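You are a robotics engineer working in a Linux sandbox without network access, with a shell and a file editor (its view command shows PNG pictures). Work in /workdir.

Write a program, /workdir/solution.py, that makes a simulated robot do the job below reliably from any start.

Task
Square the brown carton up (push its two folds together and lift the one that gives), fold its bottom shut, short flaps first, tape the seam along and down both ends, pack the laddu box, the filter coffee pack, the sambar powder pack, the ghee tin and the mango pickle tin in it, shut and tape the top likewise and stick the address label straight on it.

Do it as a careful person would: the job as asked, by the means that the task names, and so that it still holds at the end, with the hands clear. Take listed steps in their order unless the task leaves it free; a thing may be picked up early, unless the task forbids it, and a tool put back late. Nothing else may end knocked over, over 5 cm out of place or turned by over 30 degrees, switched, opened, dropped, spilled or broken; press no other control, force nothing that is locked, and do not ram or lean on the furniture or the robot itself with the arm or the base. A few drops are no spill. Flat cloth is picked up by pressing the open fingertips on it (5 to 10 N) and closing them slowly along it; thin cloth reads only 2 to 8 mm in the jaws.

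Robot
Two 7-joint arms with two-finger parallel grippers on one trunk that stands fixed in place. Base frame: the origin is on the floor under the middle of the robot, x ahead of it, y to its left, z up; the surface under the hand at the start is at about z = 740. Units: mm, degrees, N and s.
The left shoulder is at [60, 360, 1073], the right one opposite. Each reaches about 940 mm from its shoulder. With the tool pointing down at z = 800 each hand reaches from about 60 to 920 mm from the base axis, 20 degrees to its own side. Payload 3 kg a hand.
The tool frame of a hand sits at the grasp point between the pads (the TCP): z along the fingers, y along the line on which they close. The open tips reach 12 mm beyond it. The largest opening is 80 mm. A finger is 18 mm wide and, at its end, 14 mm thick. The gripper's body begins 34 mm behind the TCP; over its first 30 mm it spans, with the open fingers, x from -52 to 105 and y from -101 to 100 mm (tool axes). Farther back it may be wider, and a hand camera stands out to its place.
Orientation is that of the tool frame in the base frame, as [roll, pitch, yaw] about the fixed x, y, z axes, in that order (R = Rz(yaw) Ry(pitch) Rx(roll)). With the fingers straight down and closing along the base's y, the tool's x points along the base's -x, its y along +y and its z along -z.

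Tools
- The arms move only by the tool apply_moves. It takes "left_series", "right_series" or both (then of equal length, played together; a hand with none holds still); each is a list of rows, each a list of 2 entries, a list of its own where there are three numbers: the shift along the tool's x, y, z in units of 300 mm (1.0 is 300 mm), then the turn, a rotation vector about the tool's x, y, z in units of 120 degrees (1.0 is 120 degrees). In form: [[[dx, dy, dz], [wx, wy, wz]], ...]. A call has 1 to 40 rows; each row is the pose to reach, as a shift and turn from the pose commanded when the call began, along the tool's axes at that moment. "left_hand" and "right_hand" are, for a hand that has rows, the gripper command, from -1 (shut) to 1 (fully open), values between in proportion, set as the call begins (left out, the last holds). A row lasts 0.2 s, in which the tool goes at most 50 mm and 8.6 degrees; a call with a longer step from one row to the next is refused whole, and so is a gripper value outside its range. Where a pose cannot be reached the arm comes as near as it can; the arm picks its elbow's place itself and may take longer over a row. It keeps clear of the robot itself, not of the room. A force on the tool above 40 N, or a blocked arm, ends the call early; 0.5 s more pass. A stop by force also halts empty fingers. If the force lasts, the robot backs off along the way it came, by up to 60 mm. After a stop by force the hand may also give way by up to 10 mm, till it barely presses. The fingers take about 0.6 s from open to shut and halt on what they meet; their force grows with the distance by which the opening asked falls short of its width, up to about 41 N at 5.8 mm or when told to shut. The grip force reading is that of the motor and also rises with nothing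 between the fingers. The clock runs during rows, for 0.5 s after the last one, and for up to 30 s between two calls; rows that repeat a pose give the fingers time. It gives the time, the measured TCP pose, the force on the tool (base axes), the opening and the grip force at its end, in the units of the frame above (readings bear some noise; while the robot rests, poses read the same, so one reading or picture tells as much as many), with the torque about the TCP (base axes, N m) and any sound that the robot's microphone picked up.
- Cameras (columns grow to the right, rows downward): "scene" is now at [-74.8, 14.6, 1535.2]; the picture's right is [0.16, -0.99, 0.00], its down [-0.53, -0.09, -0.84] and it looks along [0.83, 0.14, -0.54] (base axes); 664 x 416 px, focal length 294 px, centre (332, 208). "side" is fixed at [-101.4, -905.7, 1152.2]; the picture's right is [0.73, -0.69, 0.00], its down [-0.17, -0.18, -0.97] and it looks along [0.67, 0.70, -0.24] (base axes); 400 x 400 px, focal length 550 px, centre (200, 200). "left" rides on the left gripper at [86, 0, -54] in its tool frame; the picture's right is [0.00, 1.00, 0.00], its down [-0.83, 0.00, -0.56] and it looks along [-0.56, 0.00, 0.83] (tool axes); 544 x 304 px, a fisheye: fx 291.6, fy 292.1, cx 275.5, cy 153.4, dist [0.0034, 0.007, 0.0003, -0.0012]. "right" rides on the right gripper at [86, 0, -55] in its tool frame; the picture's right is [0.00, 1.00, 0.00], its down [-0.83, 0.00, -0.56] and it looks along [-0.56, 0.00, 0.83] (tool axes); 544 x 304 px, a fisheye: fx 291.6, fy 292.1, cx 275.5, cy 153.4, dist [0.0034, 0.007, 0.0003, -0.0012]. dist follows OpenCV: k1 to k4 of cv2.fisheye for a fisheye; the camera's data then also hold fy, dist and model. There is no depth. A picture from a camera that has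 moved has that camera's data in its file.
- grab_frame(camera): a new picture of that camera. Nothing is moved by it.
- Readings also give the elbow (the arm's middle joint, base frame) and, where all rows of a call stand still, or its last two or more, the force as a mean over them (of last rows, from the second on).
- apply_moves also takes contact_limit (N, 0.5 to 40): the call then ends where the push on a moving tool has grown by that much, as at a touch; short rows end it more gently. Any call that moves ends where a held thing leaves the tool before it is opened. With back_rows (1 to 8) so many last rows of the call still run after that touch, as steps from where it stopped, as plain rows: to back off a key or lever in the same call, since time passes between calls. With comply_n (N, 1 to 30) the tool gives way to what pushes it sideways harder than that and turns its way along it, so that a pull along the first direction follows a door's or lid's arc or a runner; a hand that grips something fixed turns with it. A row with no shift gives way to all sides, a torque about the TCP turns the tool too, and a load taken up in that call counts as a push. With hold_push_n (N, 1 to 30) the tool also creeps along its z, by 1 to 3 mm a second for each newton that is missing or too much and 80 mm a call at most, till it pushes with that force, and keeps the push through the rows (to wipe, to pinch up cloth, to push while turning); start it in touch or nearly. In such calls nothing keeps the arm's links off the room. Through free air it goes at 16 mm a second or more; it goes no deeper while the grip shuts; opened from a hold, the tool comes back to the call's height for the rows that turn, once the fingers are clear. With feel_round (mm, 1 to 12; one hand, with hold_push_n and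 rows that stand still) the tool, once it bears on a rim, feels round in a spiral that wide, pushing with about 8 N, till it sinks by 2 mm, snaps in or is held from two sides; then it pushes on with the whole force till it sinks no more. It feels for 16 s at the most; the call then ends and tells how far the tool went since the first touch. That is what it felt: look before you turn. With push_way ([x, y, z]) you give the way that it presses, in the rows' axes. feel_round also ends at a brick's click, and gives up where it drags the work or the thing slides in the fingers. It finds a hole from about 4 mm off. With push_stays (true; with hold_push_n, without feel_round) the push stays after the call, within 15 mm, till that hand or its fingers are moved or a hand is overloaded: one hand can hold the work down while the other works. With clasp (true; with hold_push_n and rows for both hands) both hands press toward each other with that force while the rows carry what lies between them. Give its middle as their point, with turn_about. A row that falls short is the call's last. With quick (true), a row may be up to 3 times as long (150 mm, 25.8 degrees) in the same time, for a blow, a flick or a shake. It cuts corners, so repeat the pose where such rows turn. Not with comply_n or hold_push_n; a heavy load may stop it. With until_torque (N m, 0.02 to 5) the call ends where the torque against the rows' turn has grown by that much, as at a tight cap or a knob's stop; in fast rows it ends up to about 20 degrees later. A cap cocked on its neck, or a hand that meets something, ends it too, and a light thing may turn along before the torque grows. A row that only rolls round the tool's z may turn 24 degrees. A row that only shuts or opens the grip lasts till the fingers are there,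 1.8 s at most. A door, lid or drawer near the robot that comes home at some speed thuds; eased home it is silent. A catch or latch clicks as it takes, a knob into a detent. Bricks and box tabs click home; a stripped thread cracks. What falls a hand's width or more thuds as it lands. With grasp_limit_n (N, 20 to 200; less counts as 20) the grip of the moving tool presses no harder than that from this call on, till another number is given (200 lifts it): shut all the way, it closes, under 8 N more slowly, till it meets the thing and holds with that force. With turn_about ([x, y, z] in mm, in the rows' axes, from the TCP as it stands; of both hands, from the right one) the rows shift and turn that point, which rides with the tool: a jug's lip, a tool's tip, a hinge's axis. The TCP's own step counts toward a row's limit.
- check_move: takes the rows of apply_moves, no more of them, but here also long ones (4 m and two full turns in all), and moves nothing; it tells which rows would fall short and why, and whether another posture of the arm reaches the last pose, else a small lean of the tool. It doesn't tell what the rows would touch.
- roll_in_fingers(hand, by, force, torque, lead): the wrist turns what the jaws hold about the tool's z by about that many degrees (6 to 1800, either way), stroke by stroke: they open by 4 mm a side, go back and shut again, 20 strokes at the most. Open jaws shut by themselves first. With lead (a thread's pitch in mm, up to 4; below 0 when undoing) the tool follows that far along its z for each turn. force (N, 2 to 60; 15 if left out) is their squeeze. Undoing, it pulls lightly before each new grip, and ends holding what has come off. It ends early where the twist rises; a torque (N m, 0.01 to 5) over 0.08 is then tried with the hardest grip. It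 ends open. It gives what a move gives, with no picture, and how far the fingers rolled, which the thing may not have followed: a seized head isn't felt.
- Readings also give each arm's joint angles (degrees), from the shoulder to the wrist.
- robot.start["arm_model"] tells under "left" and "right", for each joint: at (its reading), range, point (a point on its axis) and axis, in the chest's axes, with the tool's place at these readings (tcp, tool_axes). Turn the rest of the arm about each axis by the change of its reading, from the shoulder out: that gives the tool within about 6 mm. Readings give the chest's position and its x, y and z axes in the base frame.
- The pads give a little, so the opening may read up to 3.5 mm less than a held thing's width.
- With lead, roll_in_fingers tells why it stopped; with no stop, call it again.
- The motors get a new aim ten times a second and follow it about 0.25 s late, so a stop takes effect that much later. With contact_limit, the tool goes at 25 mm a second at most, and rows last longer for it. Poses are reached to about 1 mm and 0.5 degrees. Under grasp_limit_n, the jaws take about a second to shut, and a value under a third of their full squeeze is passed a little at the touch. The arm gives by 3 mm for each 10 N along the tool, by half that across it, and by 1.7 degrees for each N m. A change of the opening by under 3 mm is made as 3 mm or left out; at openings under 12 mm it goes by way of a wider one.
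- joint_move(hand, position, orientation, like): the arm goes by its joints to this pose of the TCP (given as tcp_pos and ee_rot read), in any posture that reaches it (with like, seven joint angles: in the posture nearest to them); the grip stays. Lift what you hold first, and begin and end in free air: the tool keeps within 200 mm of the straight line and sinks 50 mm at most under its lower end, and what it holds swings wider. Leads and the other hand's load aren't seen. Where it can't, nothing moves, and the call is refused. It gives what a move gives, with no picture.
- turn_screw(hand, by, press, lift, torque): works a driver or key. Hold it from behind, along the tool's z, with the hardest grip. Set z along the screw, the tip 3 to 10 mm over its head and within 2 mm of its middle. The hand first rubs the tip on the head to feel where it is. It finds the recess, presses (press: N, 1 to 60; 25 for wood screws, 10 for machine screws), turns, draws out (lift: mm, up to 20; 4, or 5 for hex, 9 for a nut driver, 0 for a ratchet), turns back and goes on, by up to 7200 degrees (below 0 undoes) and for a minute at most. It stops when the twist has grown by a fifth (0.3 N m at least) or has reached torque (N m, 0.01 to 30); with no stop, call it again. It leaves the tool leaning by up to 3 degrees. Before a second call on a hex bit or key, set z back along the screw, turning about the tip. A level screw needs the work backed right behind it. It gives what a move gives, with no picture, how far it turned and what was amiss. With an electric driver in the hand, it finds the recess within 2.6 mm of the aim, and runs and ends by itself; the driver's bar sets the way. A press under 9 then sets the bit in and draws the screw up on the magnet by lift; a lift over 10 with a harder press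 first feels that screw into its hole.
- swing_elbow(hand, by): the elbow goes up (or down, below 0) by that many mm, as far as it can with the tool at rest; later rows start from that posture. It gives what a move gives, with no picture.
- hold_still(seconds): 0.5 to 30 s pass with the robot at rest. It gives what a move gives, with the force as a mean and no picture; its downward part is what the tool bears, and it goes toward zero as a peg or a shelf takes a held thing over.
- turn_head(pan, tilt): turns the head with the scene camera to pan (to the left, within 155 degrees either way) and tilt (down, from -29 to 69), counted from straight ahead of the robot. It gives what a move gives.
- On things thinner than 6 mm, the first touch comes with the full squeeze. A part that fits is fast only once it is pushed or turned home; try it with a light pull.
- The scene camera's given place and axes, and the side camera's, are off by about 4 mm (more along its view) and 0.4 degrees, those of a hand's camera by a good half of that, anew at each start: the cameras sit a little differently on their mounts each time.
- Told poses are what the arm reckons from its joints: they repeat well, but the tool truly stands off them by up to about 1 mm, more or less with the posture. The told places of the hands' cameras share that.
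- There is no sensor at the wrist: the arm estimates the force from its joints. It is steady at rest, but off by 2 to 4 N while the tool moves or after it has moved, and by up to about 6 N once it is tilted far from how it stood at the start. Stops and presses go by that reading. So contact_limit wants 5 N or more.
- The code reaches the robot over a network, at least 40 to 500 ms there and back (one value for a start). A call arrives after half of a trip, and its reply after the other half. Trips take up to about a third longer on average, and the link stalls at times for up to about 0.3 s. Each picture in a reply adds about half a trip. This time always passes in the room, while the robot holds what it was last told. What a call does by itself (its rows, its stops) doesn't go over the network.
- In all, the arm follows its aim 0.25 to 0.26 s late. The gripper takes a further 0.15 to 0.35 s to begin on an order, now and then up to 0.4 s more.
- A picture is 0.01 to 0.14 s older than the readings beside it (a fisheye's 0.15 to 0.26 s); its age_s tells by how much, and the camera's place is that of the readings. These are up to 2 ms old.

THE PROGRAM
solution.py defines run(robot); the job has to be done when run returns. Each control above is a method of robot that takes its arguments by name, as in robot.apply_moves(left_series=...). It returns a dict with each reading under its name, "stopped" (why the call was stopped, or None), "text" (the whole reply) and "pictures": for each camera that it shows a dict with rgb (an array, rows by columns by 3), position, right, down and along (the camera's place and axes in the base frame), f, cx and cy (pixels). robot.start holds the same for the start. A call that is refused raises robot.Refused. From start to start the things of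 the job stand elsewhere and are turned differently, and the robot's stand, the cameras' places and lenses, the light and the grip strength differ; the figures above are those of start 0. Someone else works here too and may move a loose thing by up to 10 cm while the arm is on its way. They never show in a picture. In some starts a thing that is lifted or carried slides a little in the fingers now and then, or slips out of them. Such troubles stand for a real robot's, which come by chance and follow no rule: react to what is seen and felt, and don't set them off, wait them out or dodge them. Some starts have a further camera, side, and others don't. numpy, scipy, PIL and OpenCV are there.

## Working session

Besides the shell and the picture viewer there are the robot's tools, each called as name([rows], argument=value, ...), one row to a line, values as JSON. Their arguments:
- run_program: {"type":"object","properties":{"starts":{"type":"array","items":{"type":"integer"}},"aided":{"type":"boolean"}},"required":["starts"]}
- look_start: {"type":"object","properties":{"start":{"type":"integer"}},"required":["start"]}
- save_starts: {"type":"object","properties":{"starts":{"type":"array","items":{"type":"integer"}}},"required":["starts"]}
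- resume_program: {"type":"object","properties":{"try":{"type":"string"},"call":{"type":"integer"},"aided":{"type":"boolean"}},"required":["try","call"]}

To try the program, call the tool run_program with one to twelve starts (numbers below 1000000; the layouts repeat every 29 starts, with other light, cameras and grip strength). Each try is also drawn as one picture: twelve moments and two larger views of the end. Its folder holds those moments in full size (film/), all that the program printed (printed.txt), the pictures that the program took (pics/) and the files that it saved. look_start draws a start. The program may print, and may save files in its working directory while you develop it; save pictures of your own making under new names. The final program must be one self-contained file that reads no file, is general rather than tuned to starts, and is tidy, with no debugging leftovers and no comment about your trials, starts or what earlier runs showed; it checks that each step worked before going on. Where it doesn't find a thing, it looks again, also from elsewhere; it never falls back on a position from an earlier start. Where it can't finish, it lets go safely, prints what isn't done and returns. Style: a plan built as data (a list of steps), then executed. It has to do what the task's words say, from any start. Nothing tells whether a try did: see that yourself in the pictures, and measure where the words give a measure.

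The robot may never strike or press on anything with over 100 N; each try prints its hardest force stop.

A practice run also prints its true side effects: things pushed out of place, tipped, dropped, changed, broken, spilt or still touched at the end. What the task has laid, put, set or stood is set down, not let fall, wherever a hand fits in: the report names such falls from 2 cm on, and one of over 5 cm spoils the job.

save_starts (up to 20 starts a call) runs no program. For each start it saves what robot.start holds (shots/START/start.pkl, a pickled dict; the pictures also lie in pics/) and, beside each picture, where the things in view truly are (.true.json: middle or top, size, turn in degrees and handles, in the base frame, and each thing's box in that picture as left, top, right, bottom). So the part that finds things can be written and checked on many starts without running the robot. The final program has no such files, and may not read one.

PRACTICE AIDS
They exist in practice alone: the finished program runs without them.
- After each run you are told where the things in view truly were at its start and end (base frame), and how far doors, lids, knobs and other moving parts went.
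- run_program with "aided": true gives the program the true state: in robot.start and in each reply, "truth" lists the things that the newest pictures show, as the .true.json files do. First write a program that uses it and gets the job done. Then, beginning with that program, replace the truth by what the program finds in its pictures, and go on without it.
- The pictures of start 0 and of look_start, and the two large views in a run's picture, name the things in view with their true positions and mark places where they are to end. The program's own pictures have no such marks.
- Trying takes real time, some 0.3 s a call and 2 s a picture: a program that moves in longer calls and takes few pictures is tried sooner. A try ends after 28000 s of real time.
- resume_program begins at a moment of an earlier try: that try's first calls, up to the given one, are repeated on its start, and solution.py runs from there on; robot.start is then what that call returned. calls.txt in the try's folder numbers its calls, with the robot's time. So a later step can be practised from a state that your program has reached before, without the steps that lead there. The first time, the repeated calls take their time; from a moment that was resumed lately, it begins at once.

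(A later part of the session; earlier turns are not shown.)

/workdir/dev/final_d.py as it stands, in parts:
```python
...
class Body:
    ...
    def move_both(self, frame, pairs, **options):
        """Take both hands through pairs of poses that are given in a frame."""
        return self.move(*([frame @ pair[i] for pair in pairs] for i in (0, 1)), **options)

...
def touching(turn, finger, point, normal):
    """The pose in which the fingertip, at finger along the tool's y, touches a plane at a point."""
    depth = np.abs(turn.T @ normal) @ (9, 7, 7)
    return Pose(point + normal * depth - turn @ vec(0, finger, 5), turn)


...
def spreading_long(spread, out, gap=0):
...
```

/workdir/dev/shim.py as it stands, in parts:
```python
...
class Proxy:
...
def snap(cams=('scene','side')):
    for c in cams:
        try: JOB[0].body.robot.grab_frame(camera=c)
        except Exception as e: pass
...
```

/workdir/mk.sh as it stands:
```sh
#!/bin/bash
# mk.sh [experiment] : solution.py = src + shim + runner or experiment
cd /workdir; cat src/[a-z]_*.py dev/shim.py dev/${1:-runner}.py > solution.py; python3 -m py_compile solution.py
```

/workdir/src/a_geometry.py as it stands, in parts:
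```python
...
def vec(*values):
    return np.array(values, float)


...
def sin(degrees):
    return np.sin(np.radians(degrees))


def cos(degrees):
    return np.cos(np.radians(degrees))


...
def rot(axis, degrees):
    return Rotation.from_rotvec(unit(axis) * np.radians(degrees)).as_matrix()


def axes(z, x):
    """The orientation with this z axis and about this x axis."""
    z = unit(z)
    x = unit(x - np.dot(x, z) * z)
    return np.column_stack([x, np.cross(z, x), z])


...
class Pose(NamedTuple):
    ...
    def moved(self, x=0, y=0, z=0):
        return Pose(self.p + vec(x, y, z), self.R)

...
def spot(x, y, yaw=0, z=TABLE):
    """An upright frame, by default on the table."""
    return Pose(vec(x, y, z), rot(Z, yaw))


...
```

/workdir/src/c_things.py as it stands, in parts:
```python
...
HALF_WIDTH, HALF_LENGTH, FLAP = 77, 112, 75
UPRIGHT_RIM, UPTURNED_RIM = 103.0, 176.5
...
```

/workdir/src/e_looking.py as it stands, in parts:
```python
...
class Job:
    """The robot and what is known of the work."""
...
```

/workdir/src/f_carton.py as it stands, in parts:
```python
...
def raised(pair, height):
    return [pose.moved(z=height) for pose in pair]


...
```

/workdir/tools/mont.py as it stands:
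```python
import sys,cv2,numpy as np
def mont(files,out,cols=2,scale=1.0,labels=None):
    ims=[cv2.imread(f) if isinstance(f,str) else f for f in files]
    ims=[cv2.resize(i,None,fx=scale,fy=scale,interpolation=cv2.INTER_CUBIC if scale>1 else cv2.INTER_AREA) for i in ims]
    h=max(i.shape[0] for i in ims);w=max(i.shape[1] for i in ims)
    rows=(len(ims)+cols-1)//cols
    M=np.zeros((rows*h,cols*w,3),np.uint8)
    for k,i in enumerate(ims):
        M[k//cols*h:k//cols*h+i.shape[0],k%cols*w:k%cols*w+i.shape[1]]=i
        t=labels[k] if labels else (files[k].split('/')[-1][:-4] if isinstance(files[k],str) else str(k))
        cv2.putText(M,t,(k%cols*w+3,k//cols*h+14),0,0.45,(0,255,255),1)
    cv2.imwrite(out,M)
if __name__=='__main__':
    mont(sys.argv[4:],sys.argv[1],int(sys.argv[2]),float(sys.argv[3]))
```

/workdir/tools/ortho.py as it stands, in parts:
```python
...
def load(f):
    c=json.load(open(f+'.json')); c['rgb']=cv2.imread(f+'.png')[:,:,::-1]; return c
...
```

```bash
cd /workdir; sed -n '205,222p' runs/168_start2100/calls.txt | tr '\n' ';'; cat > dev/exp168.py <<'E'
def raw_(f):
    c=json.load(open(f+'.json')); c['rgb']=cv2.imread(f+'.png')[:,:,::-1]; return c
def run(robot):
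    job=Job(Proxy(robot)); JOB[0]=job; body=job.body
    rim=spot(653,-181,-14.5).moved(z=UPRIGHT_RIM)
    start=spreading_long(0,68,10)
    body.move_both(rim,[raised(start,80)],jaws=0,hold=2)
    body.move_both(rim,[start],mm=10); snap(('scene','side','left','right'))
    for k,pair in enumerate([spreading_long(0,66)]+[spreading_long(s,58) for s in range(15,106,15)]):
        body.move_both(rim,[pair],mm=10)
        if k in(2,4): snap(('scene','side','left','right'))
E
echo '{}' > dev/cfg.json; ./mk.sh exp168
```

```text
205 441.0 s apply_moves;206 441.1 s grab_frame;207 441.2 s grab_frame;208 442.3 s apply_moves;209 442.4 s grab_frame;210 442.5 s grab_frame;211 444.4 s apply_moves;212 446.6 s apply_moves;213 450.4 s apply_moves;214 453.7 s apply_moves;215 459.2 s apply_moves;216 461.0 s apply_moves;217 463.3 s apply_moves;218 467.1 s apply_moves;219 470.8 s apply_moves;220 473.4 s apply_moves;221 476.2 s joint_move;222 477.0 s joint_move;
```

resume_program(try="168_start2100", call=215, aided=true)

```text
start 2100: the program ran to its end; ended at 469 s after 22 calls; force stops 0; side effects: parcel back top is still touched; parcel front top is still touched; picture: runs/169_start2100/film.png
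truly, at the start (base frame, mm): brown carton middle [729.0, -115.0, 742.0], turned -104.0 degrees; laddu box middle [624.0, 279.0, 757.0], turned -32.0 degrees; brown carton inside top [686.0, -104.0, 818.0], turned -104.0 degrees; filter coffee pack middle [612.0, 155.0, 758.0], turned -26.0 degrees; sambar powder pack middle [771.0, 253.0, 755.0], turned -9.0 degrees; ghee tin middle [762.0, 81.0, 760.0], turned -83.0 degrees; mango pickle tin middle [854.0, 137.0, 760.0], turned -76.0 degrees; address label middle [891.0, -285.0, 815.0], turned -95.0 degrees; brown carton back bottom flap middle [606.0, -239.0, 751.0], turned to 0.0 degrees (shut 90.0, open 0.0); brown carton right bottom flap middle [601.0, -274.0, 744.0], turned to -0.0 degrees (shut 90.0, open 0.0); brown carton back wall middle [692.0, -260.0, 751.0], turned to 178.0 degrees (shut 90.0, open 0.0); brown carton front bottom flap middle [643.0, -93.0, 742.0], turned to 0.0 degrees (shut 90.0, open 0.0); brown carton left bottom flap middle [655.0, -60.0, 748.0], turned to 0.0 degrees (shut 90.0, open 0.0); brown carton left wall middle [737.0, -81.0, 748.0], turned to 2.0 degrees (shut 90.0, open 0.0); brown carton back top flap middle [779.0, -282.0, 751.0], turned to 0.0 degrees (shut 90.0, open 0.0); brown carton front top flap middle [815.0, -136.0, 742.0], turned to 0.0 degrees (shut 90.0, open 0.0)
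truly, at the end (base frame, mm): brown carton middle [730.0, -200.0, 792.0], turned -105.0 degrees; laddu box middle [624.0, 279.0, 757.0], turned -32.0 degrees; filter coffee pack middle [612.0, 155.0, 758.0], turned -26.0 degrees; sambar powder pack middle [771.0, 253.0, 755.0], turned -9.0 degrees; ghee tin middle [753.0, 95.0, 760.0], turned -82.0 degrees; mango pickle tin middle [854.0, 137.0, 760.0], turned -76.0 degrees; address label middle [891.0, -285.0, 815.0], turned -95.0 degrees; brown carton front top flap middle [766.0, -209.0, 836.0], turned to -100.7 degrees (shut 90.0, open 0.0); brown carton back top flap middle [544.0, -154.0, 835.0], turned to -101.4 degrees (shut 90.0, open 0.0); brown carton back wall middle [580.0, -163.0, 792.0], turned to 90.7 degrees (shut 90.0, open 0.0); brown carton front bottom flap middle [693.0, -190.0, 742.0], turned to 90.2 degrees (shut 90.0, open 0.0); brown carton back bottom flap middle [617.0, -173.0, 742.0], turned to 90.2 degrees (shut 90.0, open 0.0); label feeder middle [917.0, -287.0, 777.0], turned -95.0 degrees; brown carton left wall middle [683.0, -73.0, 792.0], turned to 89.3 degrees (shut 90.0, open 0.0); brown carton right wall middle [627.0, -290.0, 792.0], turned to 89.3 degrees (shut 90.0, open 0.0); brown carton right bottom flap middle [636.0, -253.0, 746.0], turned to 89.9 degrees (shut 90.0, open 0.0)
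truly, parts that move: brown carton back bottom flap turns from 90 (shut) to 0 (open) degrees: 0 at the start, 0 to 90.3 on the way, 90.2 at the end; brown carton right bottom flap turns from 90 (shut) to 0 (open) degrees: -0 at the start, -0.1 to 136.3 on the way, 89.9 at the end; brown carton back wall turns from 90 (shut) to 0 (open) degrees: 178 at the start, 89 to 178 on the way, 90.7 at the end; brown carton front bottom flap turns from 90 (shut) to 0 (open) degrees: 0 at the start, 0 to 90.3 on the way, 90.2 at the end; brown carton left bottom flap turns from 90 (shut) to 0 (open) degrees: 0 at the start, 0 to 139.1 on the way, 89.9 at the end; brown carton left wall turns from 90 (shut) to 0 (open) degrees: 2 at the start, 2 to 91 on the way, 89.3 at the end; brown carton back top flap turns from 90 (shut) to 0 (open) degrees: 0 at the start, -101.4 to 2.8 on the way, -101.4 at the end; brown carton front top flap turns from 90 (shut) to 0 (open) degrees: 0 at the start, -100.7 to 4 on the way, -100.7 at the end
```

```bash
cd /workdir; cp dev/final_d.py solution.py; cut -c1-200 runs/169_*/log.txt; python3 tools/mont.py v/a.png 4 0.85 runs/169_*/p*.png
```

```text
#1 L[599,-166,996] w0.7 g0 R[707,-197,996] w0.0 g25 | C[731,-202,792]-15 ltf=-52 rtf=-52 
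#2 L[600,-165,920] e[0,0,4]/1 F[0,0,5] R[707,-196,917] F[1,1,4] | C[731,-201,792]-15 ltf=-52 rtf=-52 
#7 L[591,-163,918] e[1,0,4]/1 F[2,-2,7] R[717,-199,916] F[-1,2,7] | C[731,-201,792]-15 btf=-6 ftf=-8 ltf=-52 rtf=-52 
#8 L[576,-159,914] e[1,0,7]/2 F[2,-1,11] R[731,-203,912] e[1,0,5]/2 F[-1,1,10] | C[731,-201,792]-15 btf=-17 ftf=-19 ltf=-52 rtf=-52 
#9 L[565,-156,910] e[2,0,5]/2 F[5,0,6] R[743,-206,908] F[-3,2,4] | C[731,-201,792]-15 btf=-27 ftf=-29 ltf=-52 rtf=-52 
#14 L[552,-152,903] e[3,0,3]/1 F[7,-3,2] R[755,-208,901] F[-4,3,3] | C[730,-200,792]-15 btf=-41 ftf=-40 ltf=-52 rtf=-52 
#15 L[541,-149,893] e[3,1,2]/1 F[7,-2,2] R[766,-211,891] F[-7,1,4] | C[730,-200,792]-15 btf=-57 ftf=-56 ltf=-52 rtf=-52 
#20 L[530,-146,880] e[3,1,2]/1 F[4,1,2] R[777,-214,880] F[-4,3,4] | C[730,-200,792]-15 btf=-73 ftf=-72 ltf=-52 rtf=-52 
#21 L[524,-145,864] F[5,0,4] R[784,-216,864] F[-1,2,5] | C[730,-200,792]-15 btf=-88 ftf=-87 
#22 L[522,-144,850] e[2,1,3]/0 F[3,0,5] R[786,-216,849] e[1,1,3]/0 F[-1,2,7] | C[730,-200,792]-15 btf=-101 ftf=-101 
```

View /workdir/v/a.png

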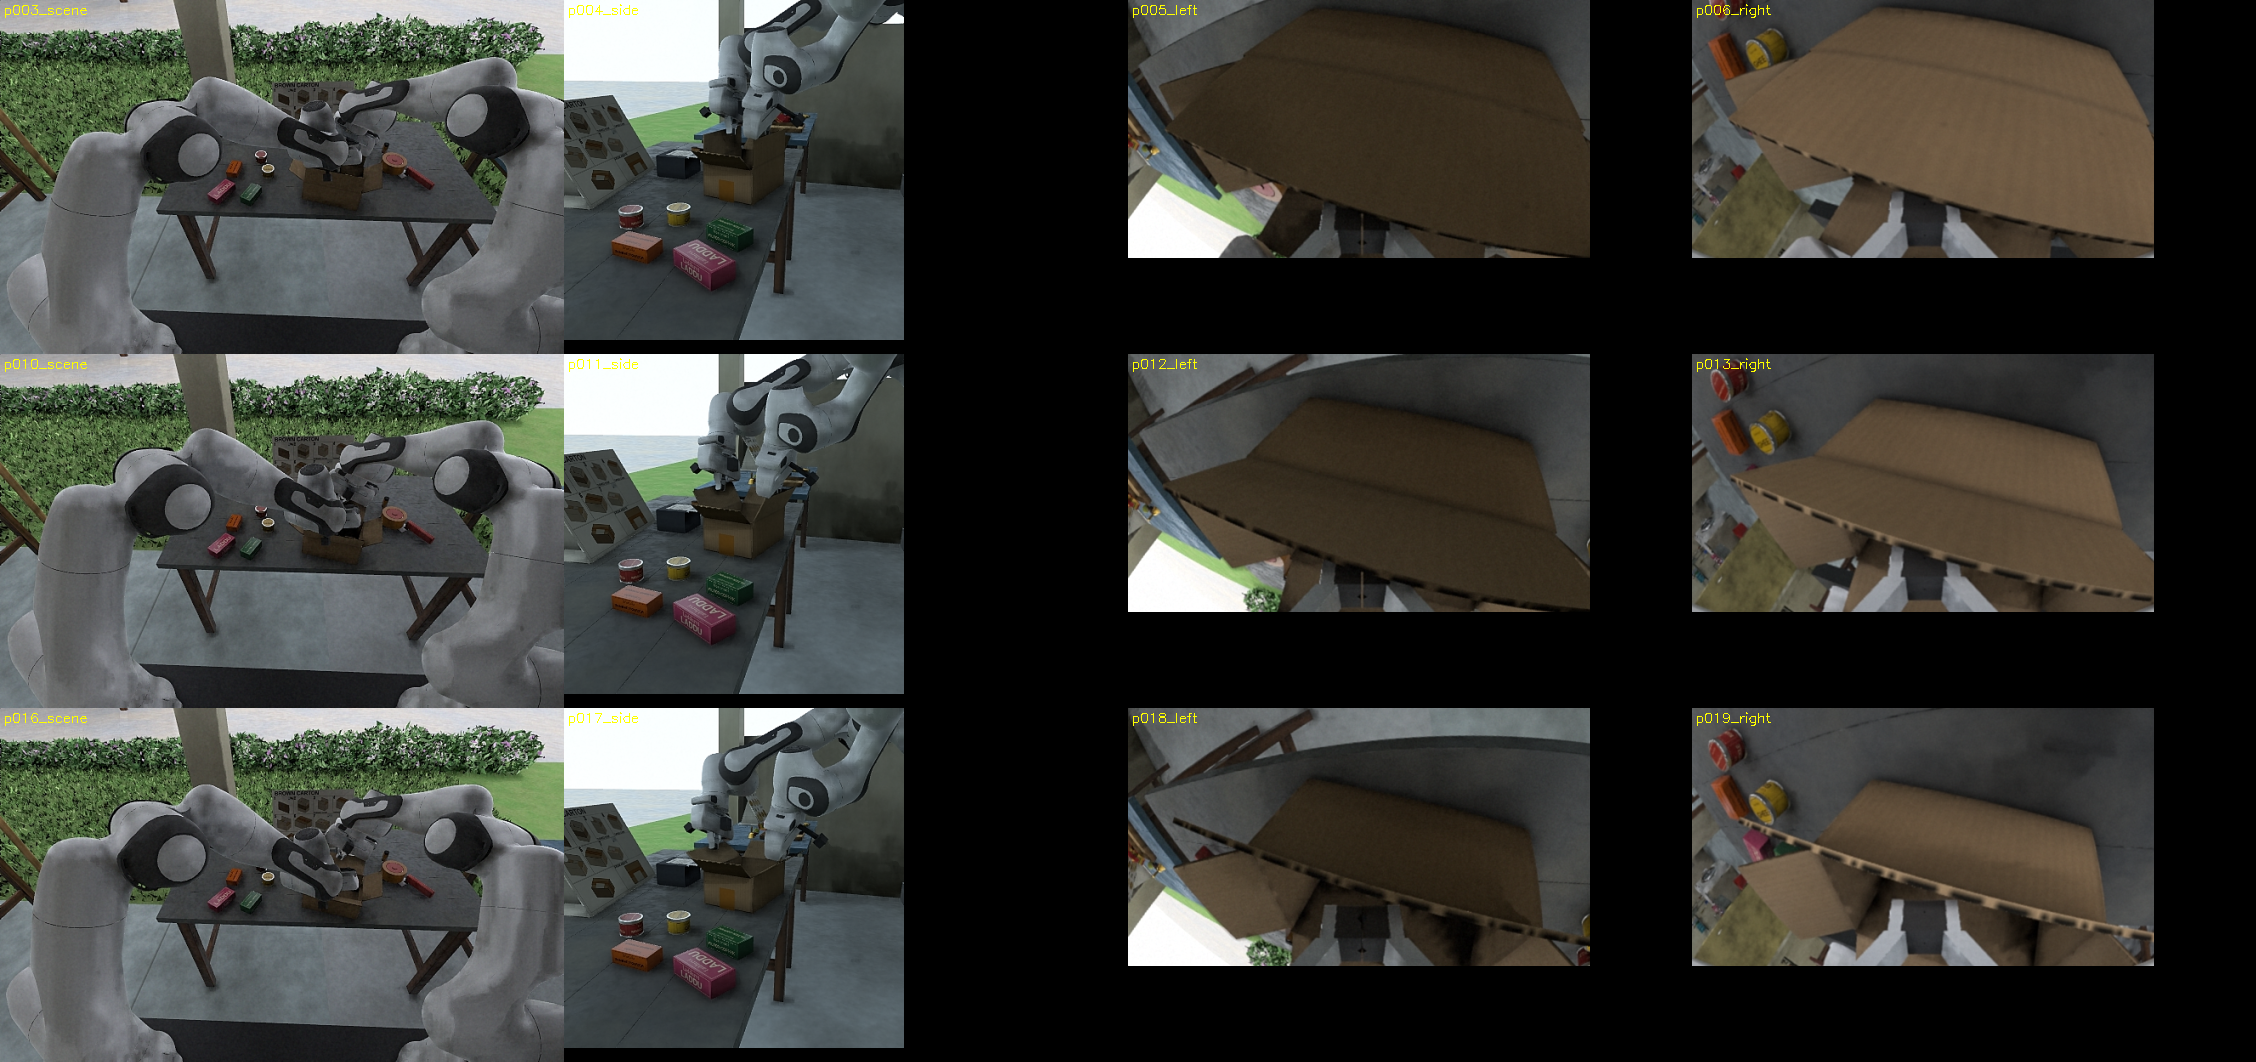

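```bash
cd /workdir; cat > dev/exp168.py <<'E'
def run(robot):
    job=Job(Proxy(robot)); JOB[0]=job; body=job.body
    rim=spot(*CFG['rim']).moved(z=UPRIGHT_RIM)
    start=spreading_long(0,68,10)
    body.move_both(rim,[raised(start,80)],jaws=0,hold=2)
    body.move_both(rim,[start],mm=10)
    way=[spreading_long(0,66)]+[spreading_long(s,58) for s in range(15,106,15)]
    k=CFG['k']
    body.move_both(rim,way[:k],mm=10); snap(('side','left','right'))
    body.move_both(rim,way[k:],mm=10)
E
echo '{"rim":[652.6,-181.4,-14.5],"k":3}' > dev/cfg.json; ./mk.sh exp168
```

```text
(no output)
```

resume_program(try="168_start2100", call=215, aided=true)

```text
start 2100: the program ran to its end; ended at 464 s after 7 calls; force stops 0; side effects: parcel back top is still touched; parcel front top is still touched; picture: runs/170_start2100/film.png
truly, at the start (base frame, mm): brown carton middle [729.0, -115.0, 742.0], turned -104.0 degrees; laddu box middle [624.0, 279.0, 757.0], turned -32.0 degrees; brown carton inside top [686.0, -104.0, 818.0], turned -104.0 degrees; filter coffee pack middle [612.0, 155.0, 758.0], turned -26.0 degrees; sambar powder pack middle [771.0, 253.0, 755.0], turned -9.0 degrees; ghee tin middle [762.0, 81.0, 760.0], turned -83.0 degrees; mango pickle tin middle [854.0, 137.0, 760.0], turned -76.0 degrees; address label middle [891.0, -285.0, 815.0], turned -95.0 degrees; brown carton back bottom flap middle [606.0, -239.0, 751.0], turned to 0.0 degrees (shut 90.0, open 0.0); brown carton right bottom flap middle [601.0, -274.0, 744.0], turned to -0.0 degrees (shut 90.0, open 0.0); brown carton back wall middle [692.0, -260.0, 751.0], turned to 178.0 degrees (shut 90.0, open 0.0); brown carton front bottom flap middle [643.0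, -93.0, 742.0], turned to 0.0 degrees (shut 90.0, open 0.0); brown carton left bottom flap middle [655.0, -60.0, 748.0], turned to 0.0 degrees (shut 90.0, open 0.0); brown carton left wall middle [737.0, -81.0, 748.0], turned to 2.0 degrees (shut 90.0, open 0.0); brown carton back top flap middle [779.0, -282.0, 751.0], turned to 0.0 degrees (shut 90.0, open 0.0); brown carton front top flap middle [815.0, -136.0, 742.0], turned to 0.0 degrees (shut 90.0, open 0.0)
truly, at the end (base frame, mm): brown carton middle [729.0, -200.0, 792.0], turned -105.0 degrees; laddu box middle [624.0, 279.0, 757.0], turned -32.0 degrees; filter coffee pack middle [612.0, 155.0, 758.0], turned -26.0 degrees; sambar powder pack middle [771.0, 253.0, 755.0], turned -9.0 degrees; ghee tin middle [753.0, 95.0, 760.0], turned -82.0 degrees; mango pickle tin middle [854.0, 137.0, 760.0], turned -76.0 degrees; address label middle [891.0, -285.0, 815.0], turned -95.0 degrees; brown carton front top flap middle [766.0, -209.0, 836.0], turned to -100.9 degrees (shut 90.0, open 0.0); brown carton back top flap middle [544.0, -154.0, 835.0], turned to -101.4 degrees (shut 90.0, open 0.0); brown carton back wall middle [580.0, -163.0, 792.0], turned to 90.7 degrees (shut 90.0, open 0.0); brown carton front bottom flap middle [692.0, -190.0, 742.0], turned to 90.2 degrees (shut 90.0, open 0.0); label feeder middle [917.0, -287.0, 777.0], turned -95.0 degrees; brown carton right wall middle [627.0, -290.0, 792.0], turned to 89.3 degrees (shut 90.0, open 0.0); brown carton left wall middle [683.0, -73.0, 792.0], turned to 89.3 degrees (shut 90.0, open 0.0); brown carton right bottom flap middle [636.0, -253.0, 746.0], turned to 89.9 degrees (shut 90.0, open 0.0); brown carton right top flap middle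 [620.0, -319.0, 863.0], turned to -51.7 degrees (shut 90.0, open 0.0)
truly, parts that move: brown carton back bottom flap turns from 90 (shut) to 0 (open) degrees: 0 at the start, 0 to 90.2 on the way, 90.2 at the end; brown carton right bottom flap turns from 90 (shut) to 0 (open) degrees: -0 at the start, -0 to 89.9 on the way, 89.9 at the end; brown carton back wall turns from 90 (shut) to 0 (open) degrees: 178 at the start, 90.7 to 178 on the way, 90.7 at the end; brown carton front bottom flap turns from 90 (shut) to 0 (open) degrees: 0 at the start, 0 to 90.2 on the way, 90.2 at the end; brown carton left bottom flap turns from 90 (shut) to 0 (open) degrees: 0 at the start, 0 to 0 on the way, 0 at the end; brown carton left wall turns from 90 (shut) to 0 (open) degrees: 2 at the start, 2 to 89.3 on the way, 89.3 at the end; brown carton back top flap turns from 90 (shut) to 0 (open) degrees: 0 at the start, -101.4 to 1.5 on the way, -101.4 at the end; brown carton front top flap turns from 90 (shut) to 0 (open) degrees: 0 at the start, -101 to 0 on the way, -100.9 at the end
```

```bash
cd /workdir; cp dev/final_d.py solution.py; cut -c1-200 runs/170_*/log.txt
```

```text
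#1 L[599,-166,996] w0.7 g0 R[707,-197,996] w0.0 g24 | C[731,-202,792]-15 ltf=-52 rtf=-52 
#2 L[600,-165,919] e[1,0,4]/1 F[0,1,5] R[707,-197,917] F[2,0,4] | C[731,-201,792]-15 ltf=-52 rtf=-52 
#3 L[564,-156,910] e[2,0,4]/2 F[4,-2,6] R[744,-207,908] F[-2,1,6] | C[731,-201,792]-15 btf=-28 ftf=-30 ltf=-52 rtf=-52 
#7 L[522,-145,849] e[2,0,3]/1 F[5,-1,5] R[786,-217,849] e[0,1,3]/0 F[-2,2,6] | C[729,-200,792]-15 btf=-101 ftf=-101 ltf=-52 rtf=-52 
```

```bash
cd /workdir; cat > dev/exp168.py <<'E'
def spreading_long(spread, out, gap=0):
    pair = []
    for side in (-1, 1):
        along, normal = vec(side * sin(spread), 0, cos(spread)), vec(-side * cos(spread), 0, sin(spread))
        turn = rot(X, side * CFG['lean']) @ rot(Y, side * CFG.get('out',10)) @ axes(-Z, side * X)
        point = vec(side * HALF_WIDTH, 0, 0) + out * along + (2 + gap + 7 * abs(turn[:, 1] @ normal)) * normal
        pair.append(touching(turn, 0, point, normal))
    return pair
def run(robot):
    job=Job(Proxy(robot)); JOB[0]=job; body=job.body
    rim=spot(*CFG['rim']).moved(z=UPRIGHT_RIM)
    start=spreading_long(0,68,CFG.get('gap',10))
    body.move_both(rim,[raised(start,80)],jaws=0,hold=2)
    body.move_both(rim,[start],mm=10)
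    way=[spreading_long(0,66)]+[spreading_long(s,CFG.get('at',58)) for s in range(15,106,15)]
    for a,b in CFG.get('cuts',[[0,9]]): body.move_both(rim,way[a:b],mm=10)
    body.move_both(rim, [spreading_long(spread, 58) for spread in (80, 55, 40)] + [raised(spreading_long(40, 58), 130)], mm=15)
E
echo '{"rim":[650.5,-180,-14.5],"lean":20}' > dev/cfg.json; ./mk.sh exp168
```

```text
(no output)
```

resume_program(try="168_start2100", call=215, aided=true)

```text
start 2100: the program ran to its end; ended at 467 s after 4 calls; force stops 0; side effects: none; picture: runs/171_start2100/film.png
truly, at the start (base frame, mm): brown carton middle [729.0, -115.0, 742.0], turned -104.0 degrees; laddu box middle [624.0, 279.0, 757.0], turned -32.0 degrees; brown carton inside top [686.0, -104.0, 818.0], turned -104.0 degrees; filter coffee pack middle [612.0, 155.0, 758.0], turned -26.0 degrees; sambar powder pack middle [771.0, 253.0, 755.0], turned -9.0 degrees; ghee tin middle [762.0, 81.0, 760.0], turned -83.0 degrees; mango pickle tin middle [854.0, 137.0, 760.0], turned -76.0 degrees; address label middle [891.0, -285.0, 815.0], turned -95.0 degrees; brown carton back bottom flap middle [606.0, -239.0, 751.0], turned to 0.0 degrees (shut 90.0, open 0.0); brown carton right bottom flap middle [601.0, -274.0, 744.0], turned to -0.0 degrees (shut 90.0, open 0.0); brown carton back wall middle [692.0, -260.0, 751.0], turned to 178.0 degrees (shut 90.0, open 0.0); brown carton front bottom flap middle [643.0, -93.0, 742.0], turned to 0.0 degrees (shut 90.0, open 0.0); brown carton left bottom flap middle [655.0, -60.0, 748.0], turned to 0.0 degrees (shut 90.0, open 0.0); brown carton left wall middle [737.0, -81.0, 748.0], turned to 2.0 degrees (shut 90.0,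 open 0.0); brown carton back top flap middle [779.0, -282.0, 751.0], turned to 0.0 degrees (shut 90.0, open 0.0); brown carton front top flap middle [815.0, -136.0, 742.0], turned to 0.0 degrees (shut 90.0, open 0.0)
truly, at the end (base frame, mm): brown carton middle [730.0, -200.0, 792.0], turned -96.0 degrees; laddu box middle [624.0, 279.0, 757.0], turned -32.0 degrees; brown carton inside top [653.0, -191.0, 748.0], turned -96.0 degrees; filter coffee pack middle [612.0, 155.0, 758.0], turned -26.0 degrees; sambar powder pack middle [771.0, 253.0, 755.0], turned -9.0 degrees; ghee tin middle [753.0, 95.0, 760.0], turned -82.0 degrees; mango pickle tin middle [854.0, 137.0, 760.0], turned -76.0 degrees; address label middle [891.0, -285.0, 815.0], turned -95.0 degrees; brown carton front top flap middle [759.0, -203.0, 867.0], turned to -50.3 degrees (shut 90.0, open 0.0); brown carton back top flap middle [547.0, -182.0, 867.0], turned to -50.6 degrees (shut 90.0, open 0.0); brown carton left top flap middle [668.0, -51.0, 863.0], turned to -51.7 degrees (shut 90.0, open 0.0); brown carton right top flap middle [638.0, -333.0, 863.0], turned to -51.5 degrees (shut 90.0, open 0.0); brown carton back wall middle [577.0, -185.0, 792.0], turned to 90.7 degrees (shut 90.0, open 0.0); brown carton left wall middle [665.0, -81.0, 792.0], turned to 89.3 degrees (shut 90.0, open 0.0); brown carton right wall middle [641.0, -303.0, 792.0], turned to 89.3 degrees (shut 90.0, open 0.0); brown carton front bottom flap middle [692.0, -195.0, 742.0], turned to 90.2 degrees (shut 90.0, open 0.0)
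truly, parts that move: brown carton back bottom flap turns from 90 (shut) to 0 (open) degrees: 0 at the start, 0 to 90.2 on the way, 90.2 at the end; brown carton right bottom flap turns from 90 (shut) to 0 (open) degrees: -0 at the start, -0 to 89.9 on the way, 89.9 at the end; brown carton back wall turns from 90 (shut) to 0 (open) degrees: 178 at the start, 90.7 to 178 on the way, 90.7 at the end; brown carton front bottom flap turns from 90 (shut) to 0 (open) degrees: 0 at the start, 0 to 90.2 on the way, 90.2 at the end; brown carton left bottom flap turns from 90 (shut) to 0 (open) degrees: 0 at the start, 0 to 0 on the way, 0 at the end; brown carton left wall turns from 90 (shut) to 0 (open) degrees: 2 at the start, 2 to 89.3 on the way, 89.3 at the end; brown carton back top flap turns from 90 (shut) to 0 (open) degrees: 0 at the start, -101.3 to 1.4 on the way, -50.6 at the end; brown carton front top flap turns from 90 (shut) to 0 (open) degrees: 0 at the start, -101 to 0 on the way, -50.3 at the end
```

```bash
cd /workdir; echo '{"rim":[650.5,-180,-14.5],"lean":12,"cuts":[[0,2],[2,9]]}' > dev/cfg.json
```

```text
(no output)
```

resume_program(try="168_start2100", call=215, aided=true)

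```text
start 2100: the program ran to its end; ended at 468 s after 5 calls; force stops 0; side effects: none; picture: runs/172_start2100/film.png
truly, at the start (base frame, mm): brown carton middle [729.0, -115.0, 742.0], turned -104.0 degrees; laddu box middle [624.0, 279.0, 757.0], turned -32.0 degrees; brown carton inside top [686.0, -104.0, 818.0], turned -104.0 degrees; filter coffee pack middle [612.0, 155.0, 758.0], turned -26.0 degrees; sambar powder pack middle [771.0, 253.0, 755.0], turned -9.0 degrees; ghee tin middle [762.0, 81.0, 760.0], turned -83.0 degrees; mango pickle tin middle [854.0, 137.0, 760.0], turned -76.0 degrees; address label middle [891.0, -285.0, 815.0], turned -95.0 degrees; brown carton back bottom flap middle [606.0, -239.0, 751.0], turned to 0.0 degrees (shut 90.0, open 0.0); brown carton right bottom flap middle [601.0, -274.0, 744.0], turned to -0.0 degrees (shut 90.0, open 0.0); brown carton back wall middle [692.0, -260.0, 751.0], turned to 178.0 degrees (shut 90.0, open 0.0); brown carton front bottom flap middle [643.0, -93.0, 742.0], turned to 0.0 degrees (shut 90.0, open 0.0); brown carton left bottom flap middle [655.0, -60.0, 748.0], turned to 0.0 degrees (shut 90.0, open 0.0); brown carton left wall middle [737.0, -81.0, 748.0], turned to 2.0 degrees (shut 90.0, open 0.0); brown carton back top flap middle [779.0, -282.0, 751.0], turned to 0.0 degrees (shut 90.0, open 0.0); brown carton front top flap middle [815.0, -136.0, 742.0], turned to 0.0 degrees (shut 90.0, open 0.0)
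truly, at the end (base frame, mm): brown carton middle [727.0, -197.0, 792.0], turned -104.0 degrees; laddu box middle [624.0, 279.0, 757.0], turned -32.0 degrees; brown carton inside top [652.0, -179.0, 748.0], turned -104.0 degrees; filter coffee pack middle [612.0, 155.0, 758.0], turned -26.0 degrees; sambar powder pack middle [771.0, 253.0, 755.0], turned -9.0 degrees; ghee tin middle [753.0, 95.0, 760.0], turned -82.0 degrees; mango pickle tin middle [854.0, 137.0, 760.0], turned -76.0 degrees; address label middle [891.0, -285.0, 815.0], turned -95.0 degrees; brown carton back top flap middle [548.0, -156.0, 867.0], turned to -50.3 degrees (shut 90.0, open 0.0); brown carton front top flap middle [755.0, -204.0, 867.0], turned to -50.3 degrees (shut 90.0, open 0.0); brown carton left top flap middle [685.0, -42.0, 863.0], turned to -51.8 degrees (shut 90.0, open 0.0); brown carton right top flap middle [619.0, -318.0, 863.0], turned to -51.6 degrees (shut 90.0, open 0.0); brown carton back wall middle [577.0, -163.0, 792.0], turned to 90.7 degrees (shut 90.0, open 0.0); brown carton left wall middle [678.0, -71.0, 792.0], turned to 89.3 degrees (shut 90.0, open 0.0); brown carton right wall middle [626.0, -289.0, 792.0], turned to 89.3 degrees (shut 90.0, open 0.0); brown carton front bottom flap middle [690.0, -188.0, 742.0], turned to 90.2 degrees (shut 90.0, open 0.0)
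truly, parts that move: brown carton back bottom flap turns from 90 (shut) to 0 (open) degrees: 0 at the start, 0 to 90.2 on the way, 90.2 at the end; brown carton right bottom flap turns from 90 (shut) to 0 (open) degrees: -0 at the start, -0 to 89.9 on the way, 89.9 at the end; brown carton back wall turns from 90 (shut) to 0 (open) degrees: 178 at the start, 90.7 to 178 on the way, 90.7 at the end; brown carton front bottom flap turns from 90 (shut) to 0 (open) degrees: 0 at the start, 0 to 90.2 on the way, 90.2 at the end; brown carton left bottom flap turns from 90 (shut) to 0 (open) degrees: 0 at the start, 0 to 0 on the way, 0 at the end; brown carton left wall turns from 90 (shut) to 0 (open) degrees: 2 at the start, 2 to 89.3 on the way, 89.3 at the end; brown carton back top flap turns from 90 (shut) to 0 (open) degrees: 0 at the start, -100.6 to 1.1 on the way, -50.3 at the end; brown carton front top flap turns from 90 (shut) to 0 (open) degrees: 0 at the start, -100.8 to 0 on the way, -50.3 at the end
```

```bash
cd /workdir; cp dev/final_d.py solution.py; cut -c1-200 runs/171_*/log.txt runs/172_*/log.txt
```

```text
#1 L[597,-164,995] w0.7 g0 R[704,-196,996] w0.0 g25 | C[731,-202,792]-15 ltf=-52 rtf=-52 
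#2 L[597,-164,919] e[0,1,3]/1 F[-1,0,4] R[705,-196,917] | C[731,-201,793]-15 ltf=-52 rtf=-52 
#3 L[520,-143,850] e[2,1,3]/1 F[4,-1,6] R[783,-215,850] e[0,1,4]/0 F[-2,1,7] | C[730,-198,792]-6 btf=-101 ftf=-101 ltf=-52 
#4 L[552,-152,1033] R[750,-208,1032] | C[730,-200,792]-6 btf=-51 ftf=-50 ltf=-52 rtf=-52 
#1 L[598,-160,996] e[2,5,0]/0 w0.7 g0 R[705,-195,996] w0.0 g24 | C[731,-202,792]-15 ltf=-52 rtf=-52  left hand out of reach, approached as far as the arm can: row 4 (row 4: the arm would meet the othe
#2 L[597,-159,917] e[1,6,1]/0 R[705,-195,916] | C[731,-202,792]-15 ltf=-52 rtf=-52 
#3 L[576,-153,911] e[3,5,4]/0 F[4,-2,4] R[728,-201,908] | C[728,-198,792]-14 btf=-13 ftf=-12 ltf=-52 rtf=-52 
#4 L[521,-140,849] e[3,5,4]/0 F[4,0,4] R[783,-215,848] e[0,0,3]/0 F[-2,1,7] | C[727,-197,792]-13 btf=-101 ftf=-101 
#5 L[552,-147,1032] e[1,6,1]/0 R[750,-207,1033] | C[727,-197,792]-14 btf=-50 ftf=-50 ltf=-52 rtf=-52 
```

```bash
cd /workdir && md5sum solution.py dev/final_d.py && ls dev | head -80 && wc -l src/*.py && cat mkfinal.sh mk.sh res.sh
```

```text
5f2511881caf5f568ce98285ebc3f619  solution.py
5f2511881caf5f568ce98285ebc3f619  dev/final_d.py
base.py
cases.json
cfg.json
e1.py
e10.py
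e11.py
e12.py
e13.py
e14.py
e15.py
e16.py
e17.py
e18.py
e19.py
e2.py
e3.py
e4.py
e5.py
e6.py
e7.py
e8.py
e9.py
exp.py
exp1421.py
exp168.py
exp2.py
exp2041.py
exp2079.py
exp2100.py
exp2102.py
exp2102b.py
exp2102c.py
exp2102d.py
exp3.py
exp4.py
exp5.py
exp6.py
exp7.py
expedge.py
f2.py
f3.py
final_a.py
final_b.py
final_c.py
final_d.py
fl.py
gun_drops.py
gun_drops2.py
gunpics.json
mid.py
refetch.py
runner.py
shim.py
sq.py
src_123
src_131
src_132
src_139
src_144
src_156
src_159
x1.py
x2.py
x3.py
x4.py
x5.py
x6.py
x7.py
x8.py
  116 src/a_geometry.py
  198 src/b_vision.py
  102 src/c_things.py
  187 src/d_body.py
   92 src/e_looking.py
  179 src/f_carton.py
  207 src/g_flaps.py
  313 src/h_tape.py
  233 src/i_goods.py
   90 src/j_label.py
   90 src/z_plan.py
 1807 total
#!/bin/bash
cd /workdir; cat src/[a-z]_*.py | grep -vE "^\s*note\(" > solution.py; python3 -m py_compile solution.py && python3 -m pyflakes solution.py 2>/dev/null
#!/bin/bash
# mk.sh [experiment] : solution.py = src + shim + runner or experiment
cd /workdir; cat src/[a-z]_*.py dev/shim.py dev/${1:-runner}.py > solution.py; python3 -m py_compile solution.py
#!/bin/bash
# res.sh run 'step words' ['stop words'] : prepare a resume; res.sh - - 'stop words' only sets the stop
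cd /workdir; python3 - "$@" <<'P'
import sys,glob,json,re
exec(open('/workdir/tools/off.py').read()); exec(open('/workdir/src/z_plan.py').read()); cfg={}
if sys.argv[1]!='-':
    R=run_dir(sys.argv[1]); n,name=[l.strip().split(' ',1) for l in open(R+'/marks.txt') if sys.argv[2] in l][0]
    name=[s.name for s in PLAN if os.environ['FIRST'] in s.name][0] if 'FIRST' in os.environ else name
    cfg=dict(state=f'{R}/state_{int(n):03d}.pkl',first=name); print(R.split('/')[-1],n,name)
if len(sys.argv)>3: cfg['stop']=[s.name for s in PLAN if sys.argv[3] in s.name][0]
json.dump(cfg,open('/workdir/dev/cfg.json','w'))
P
```

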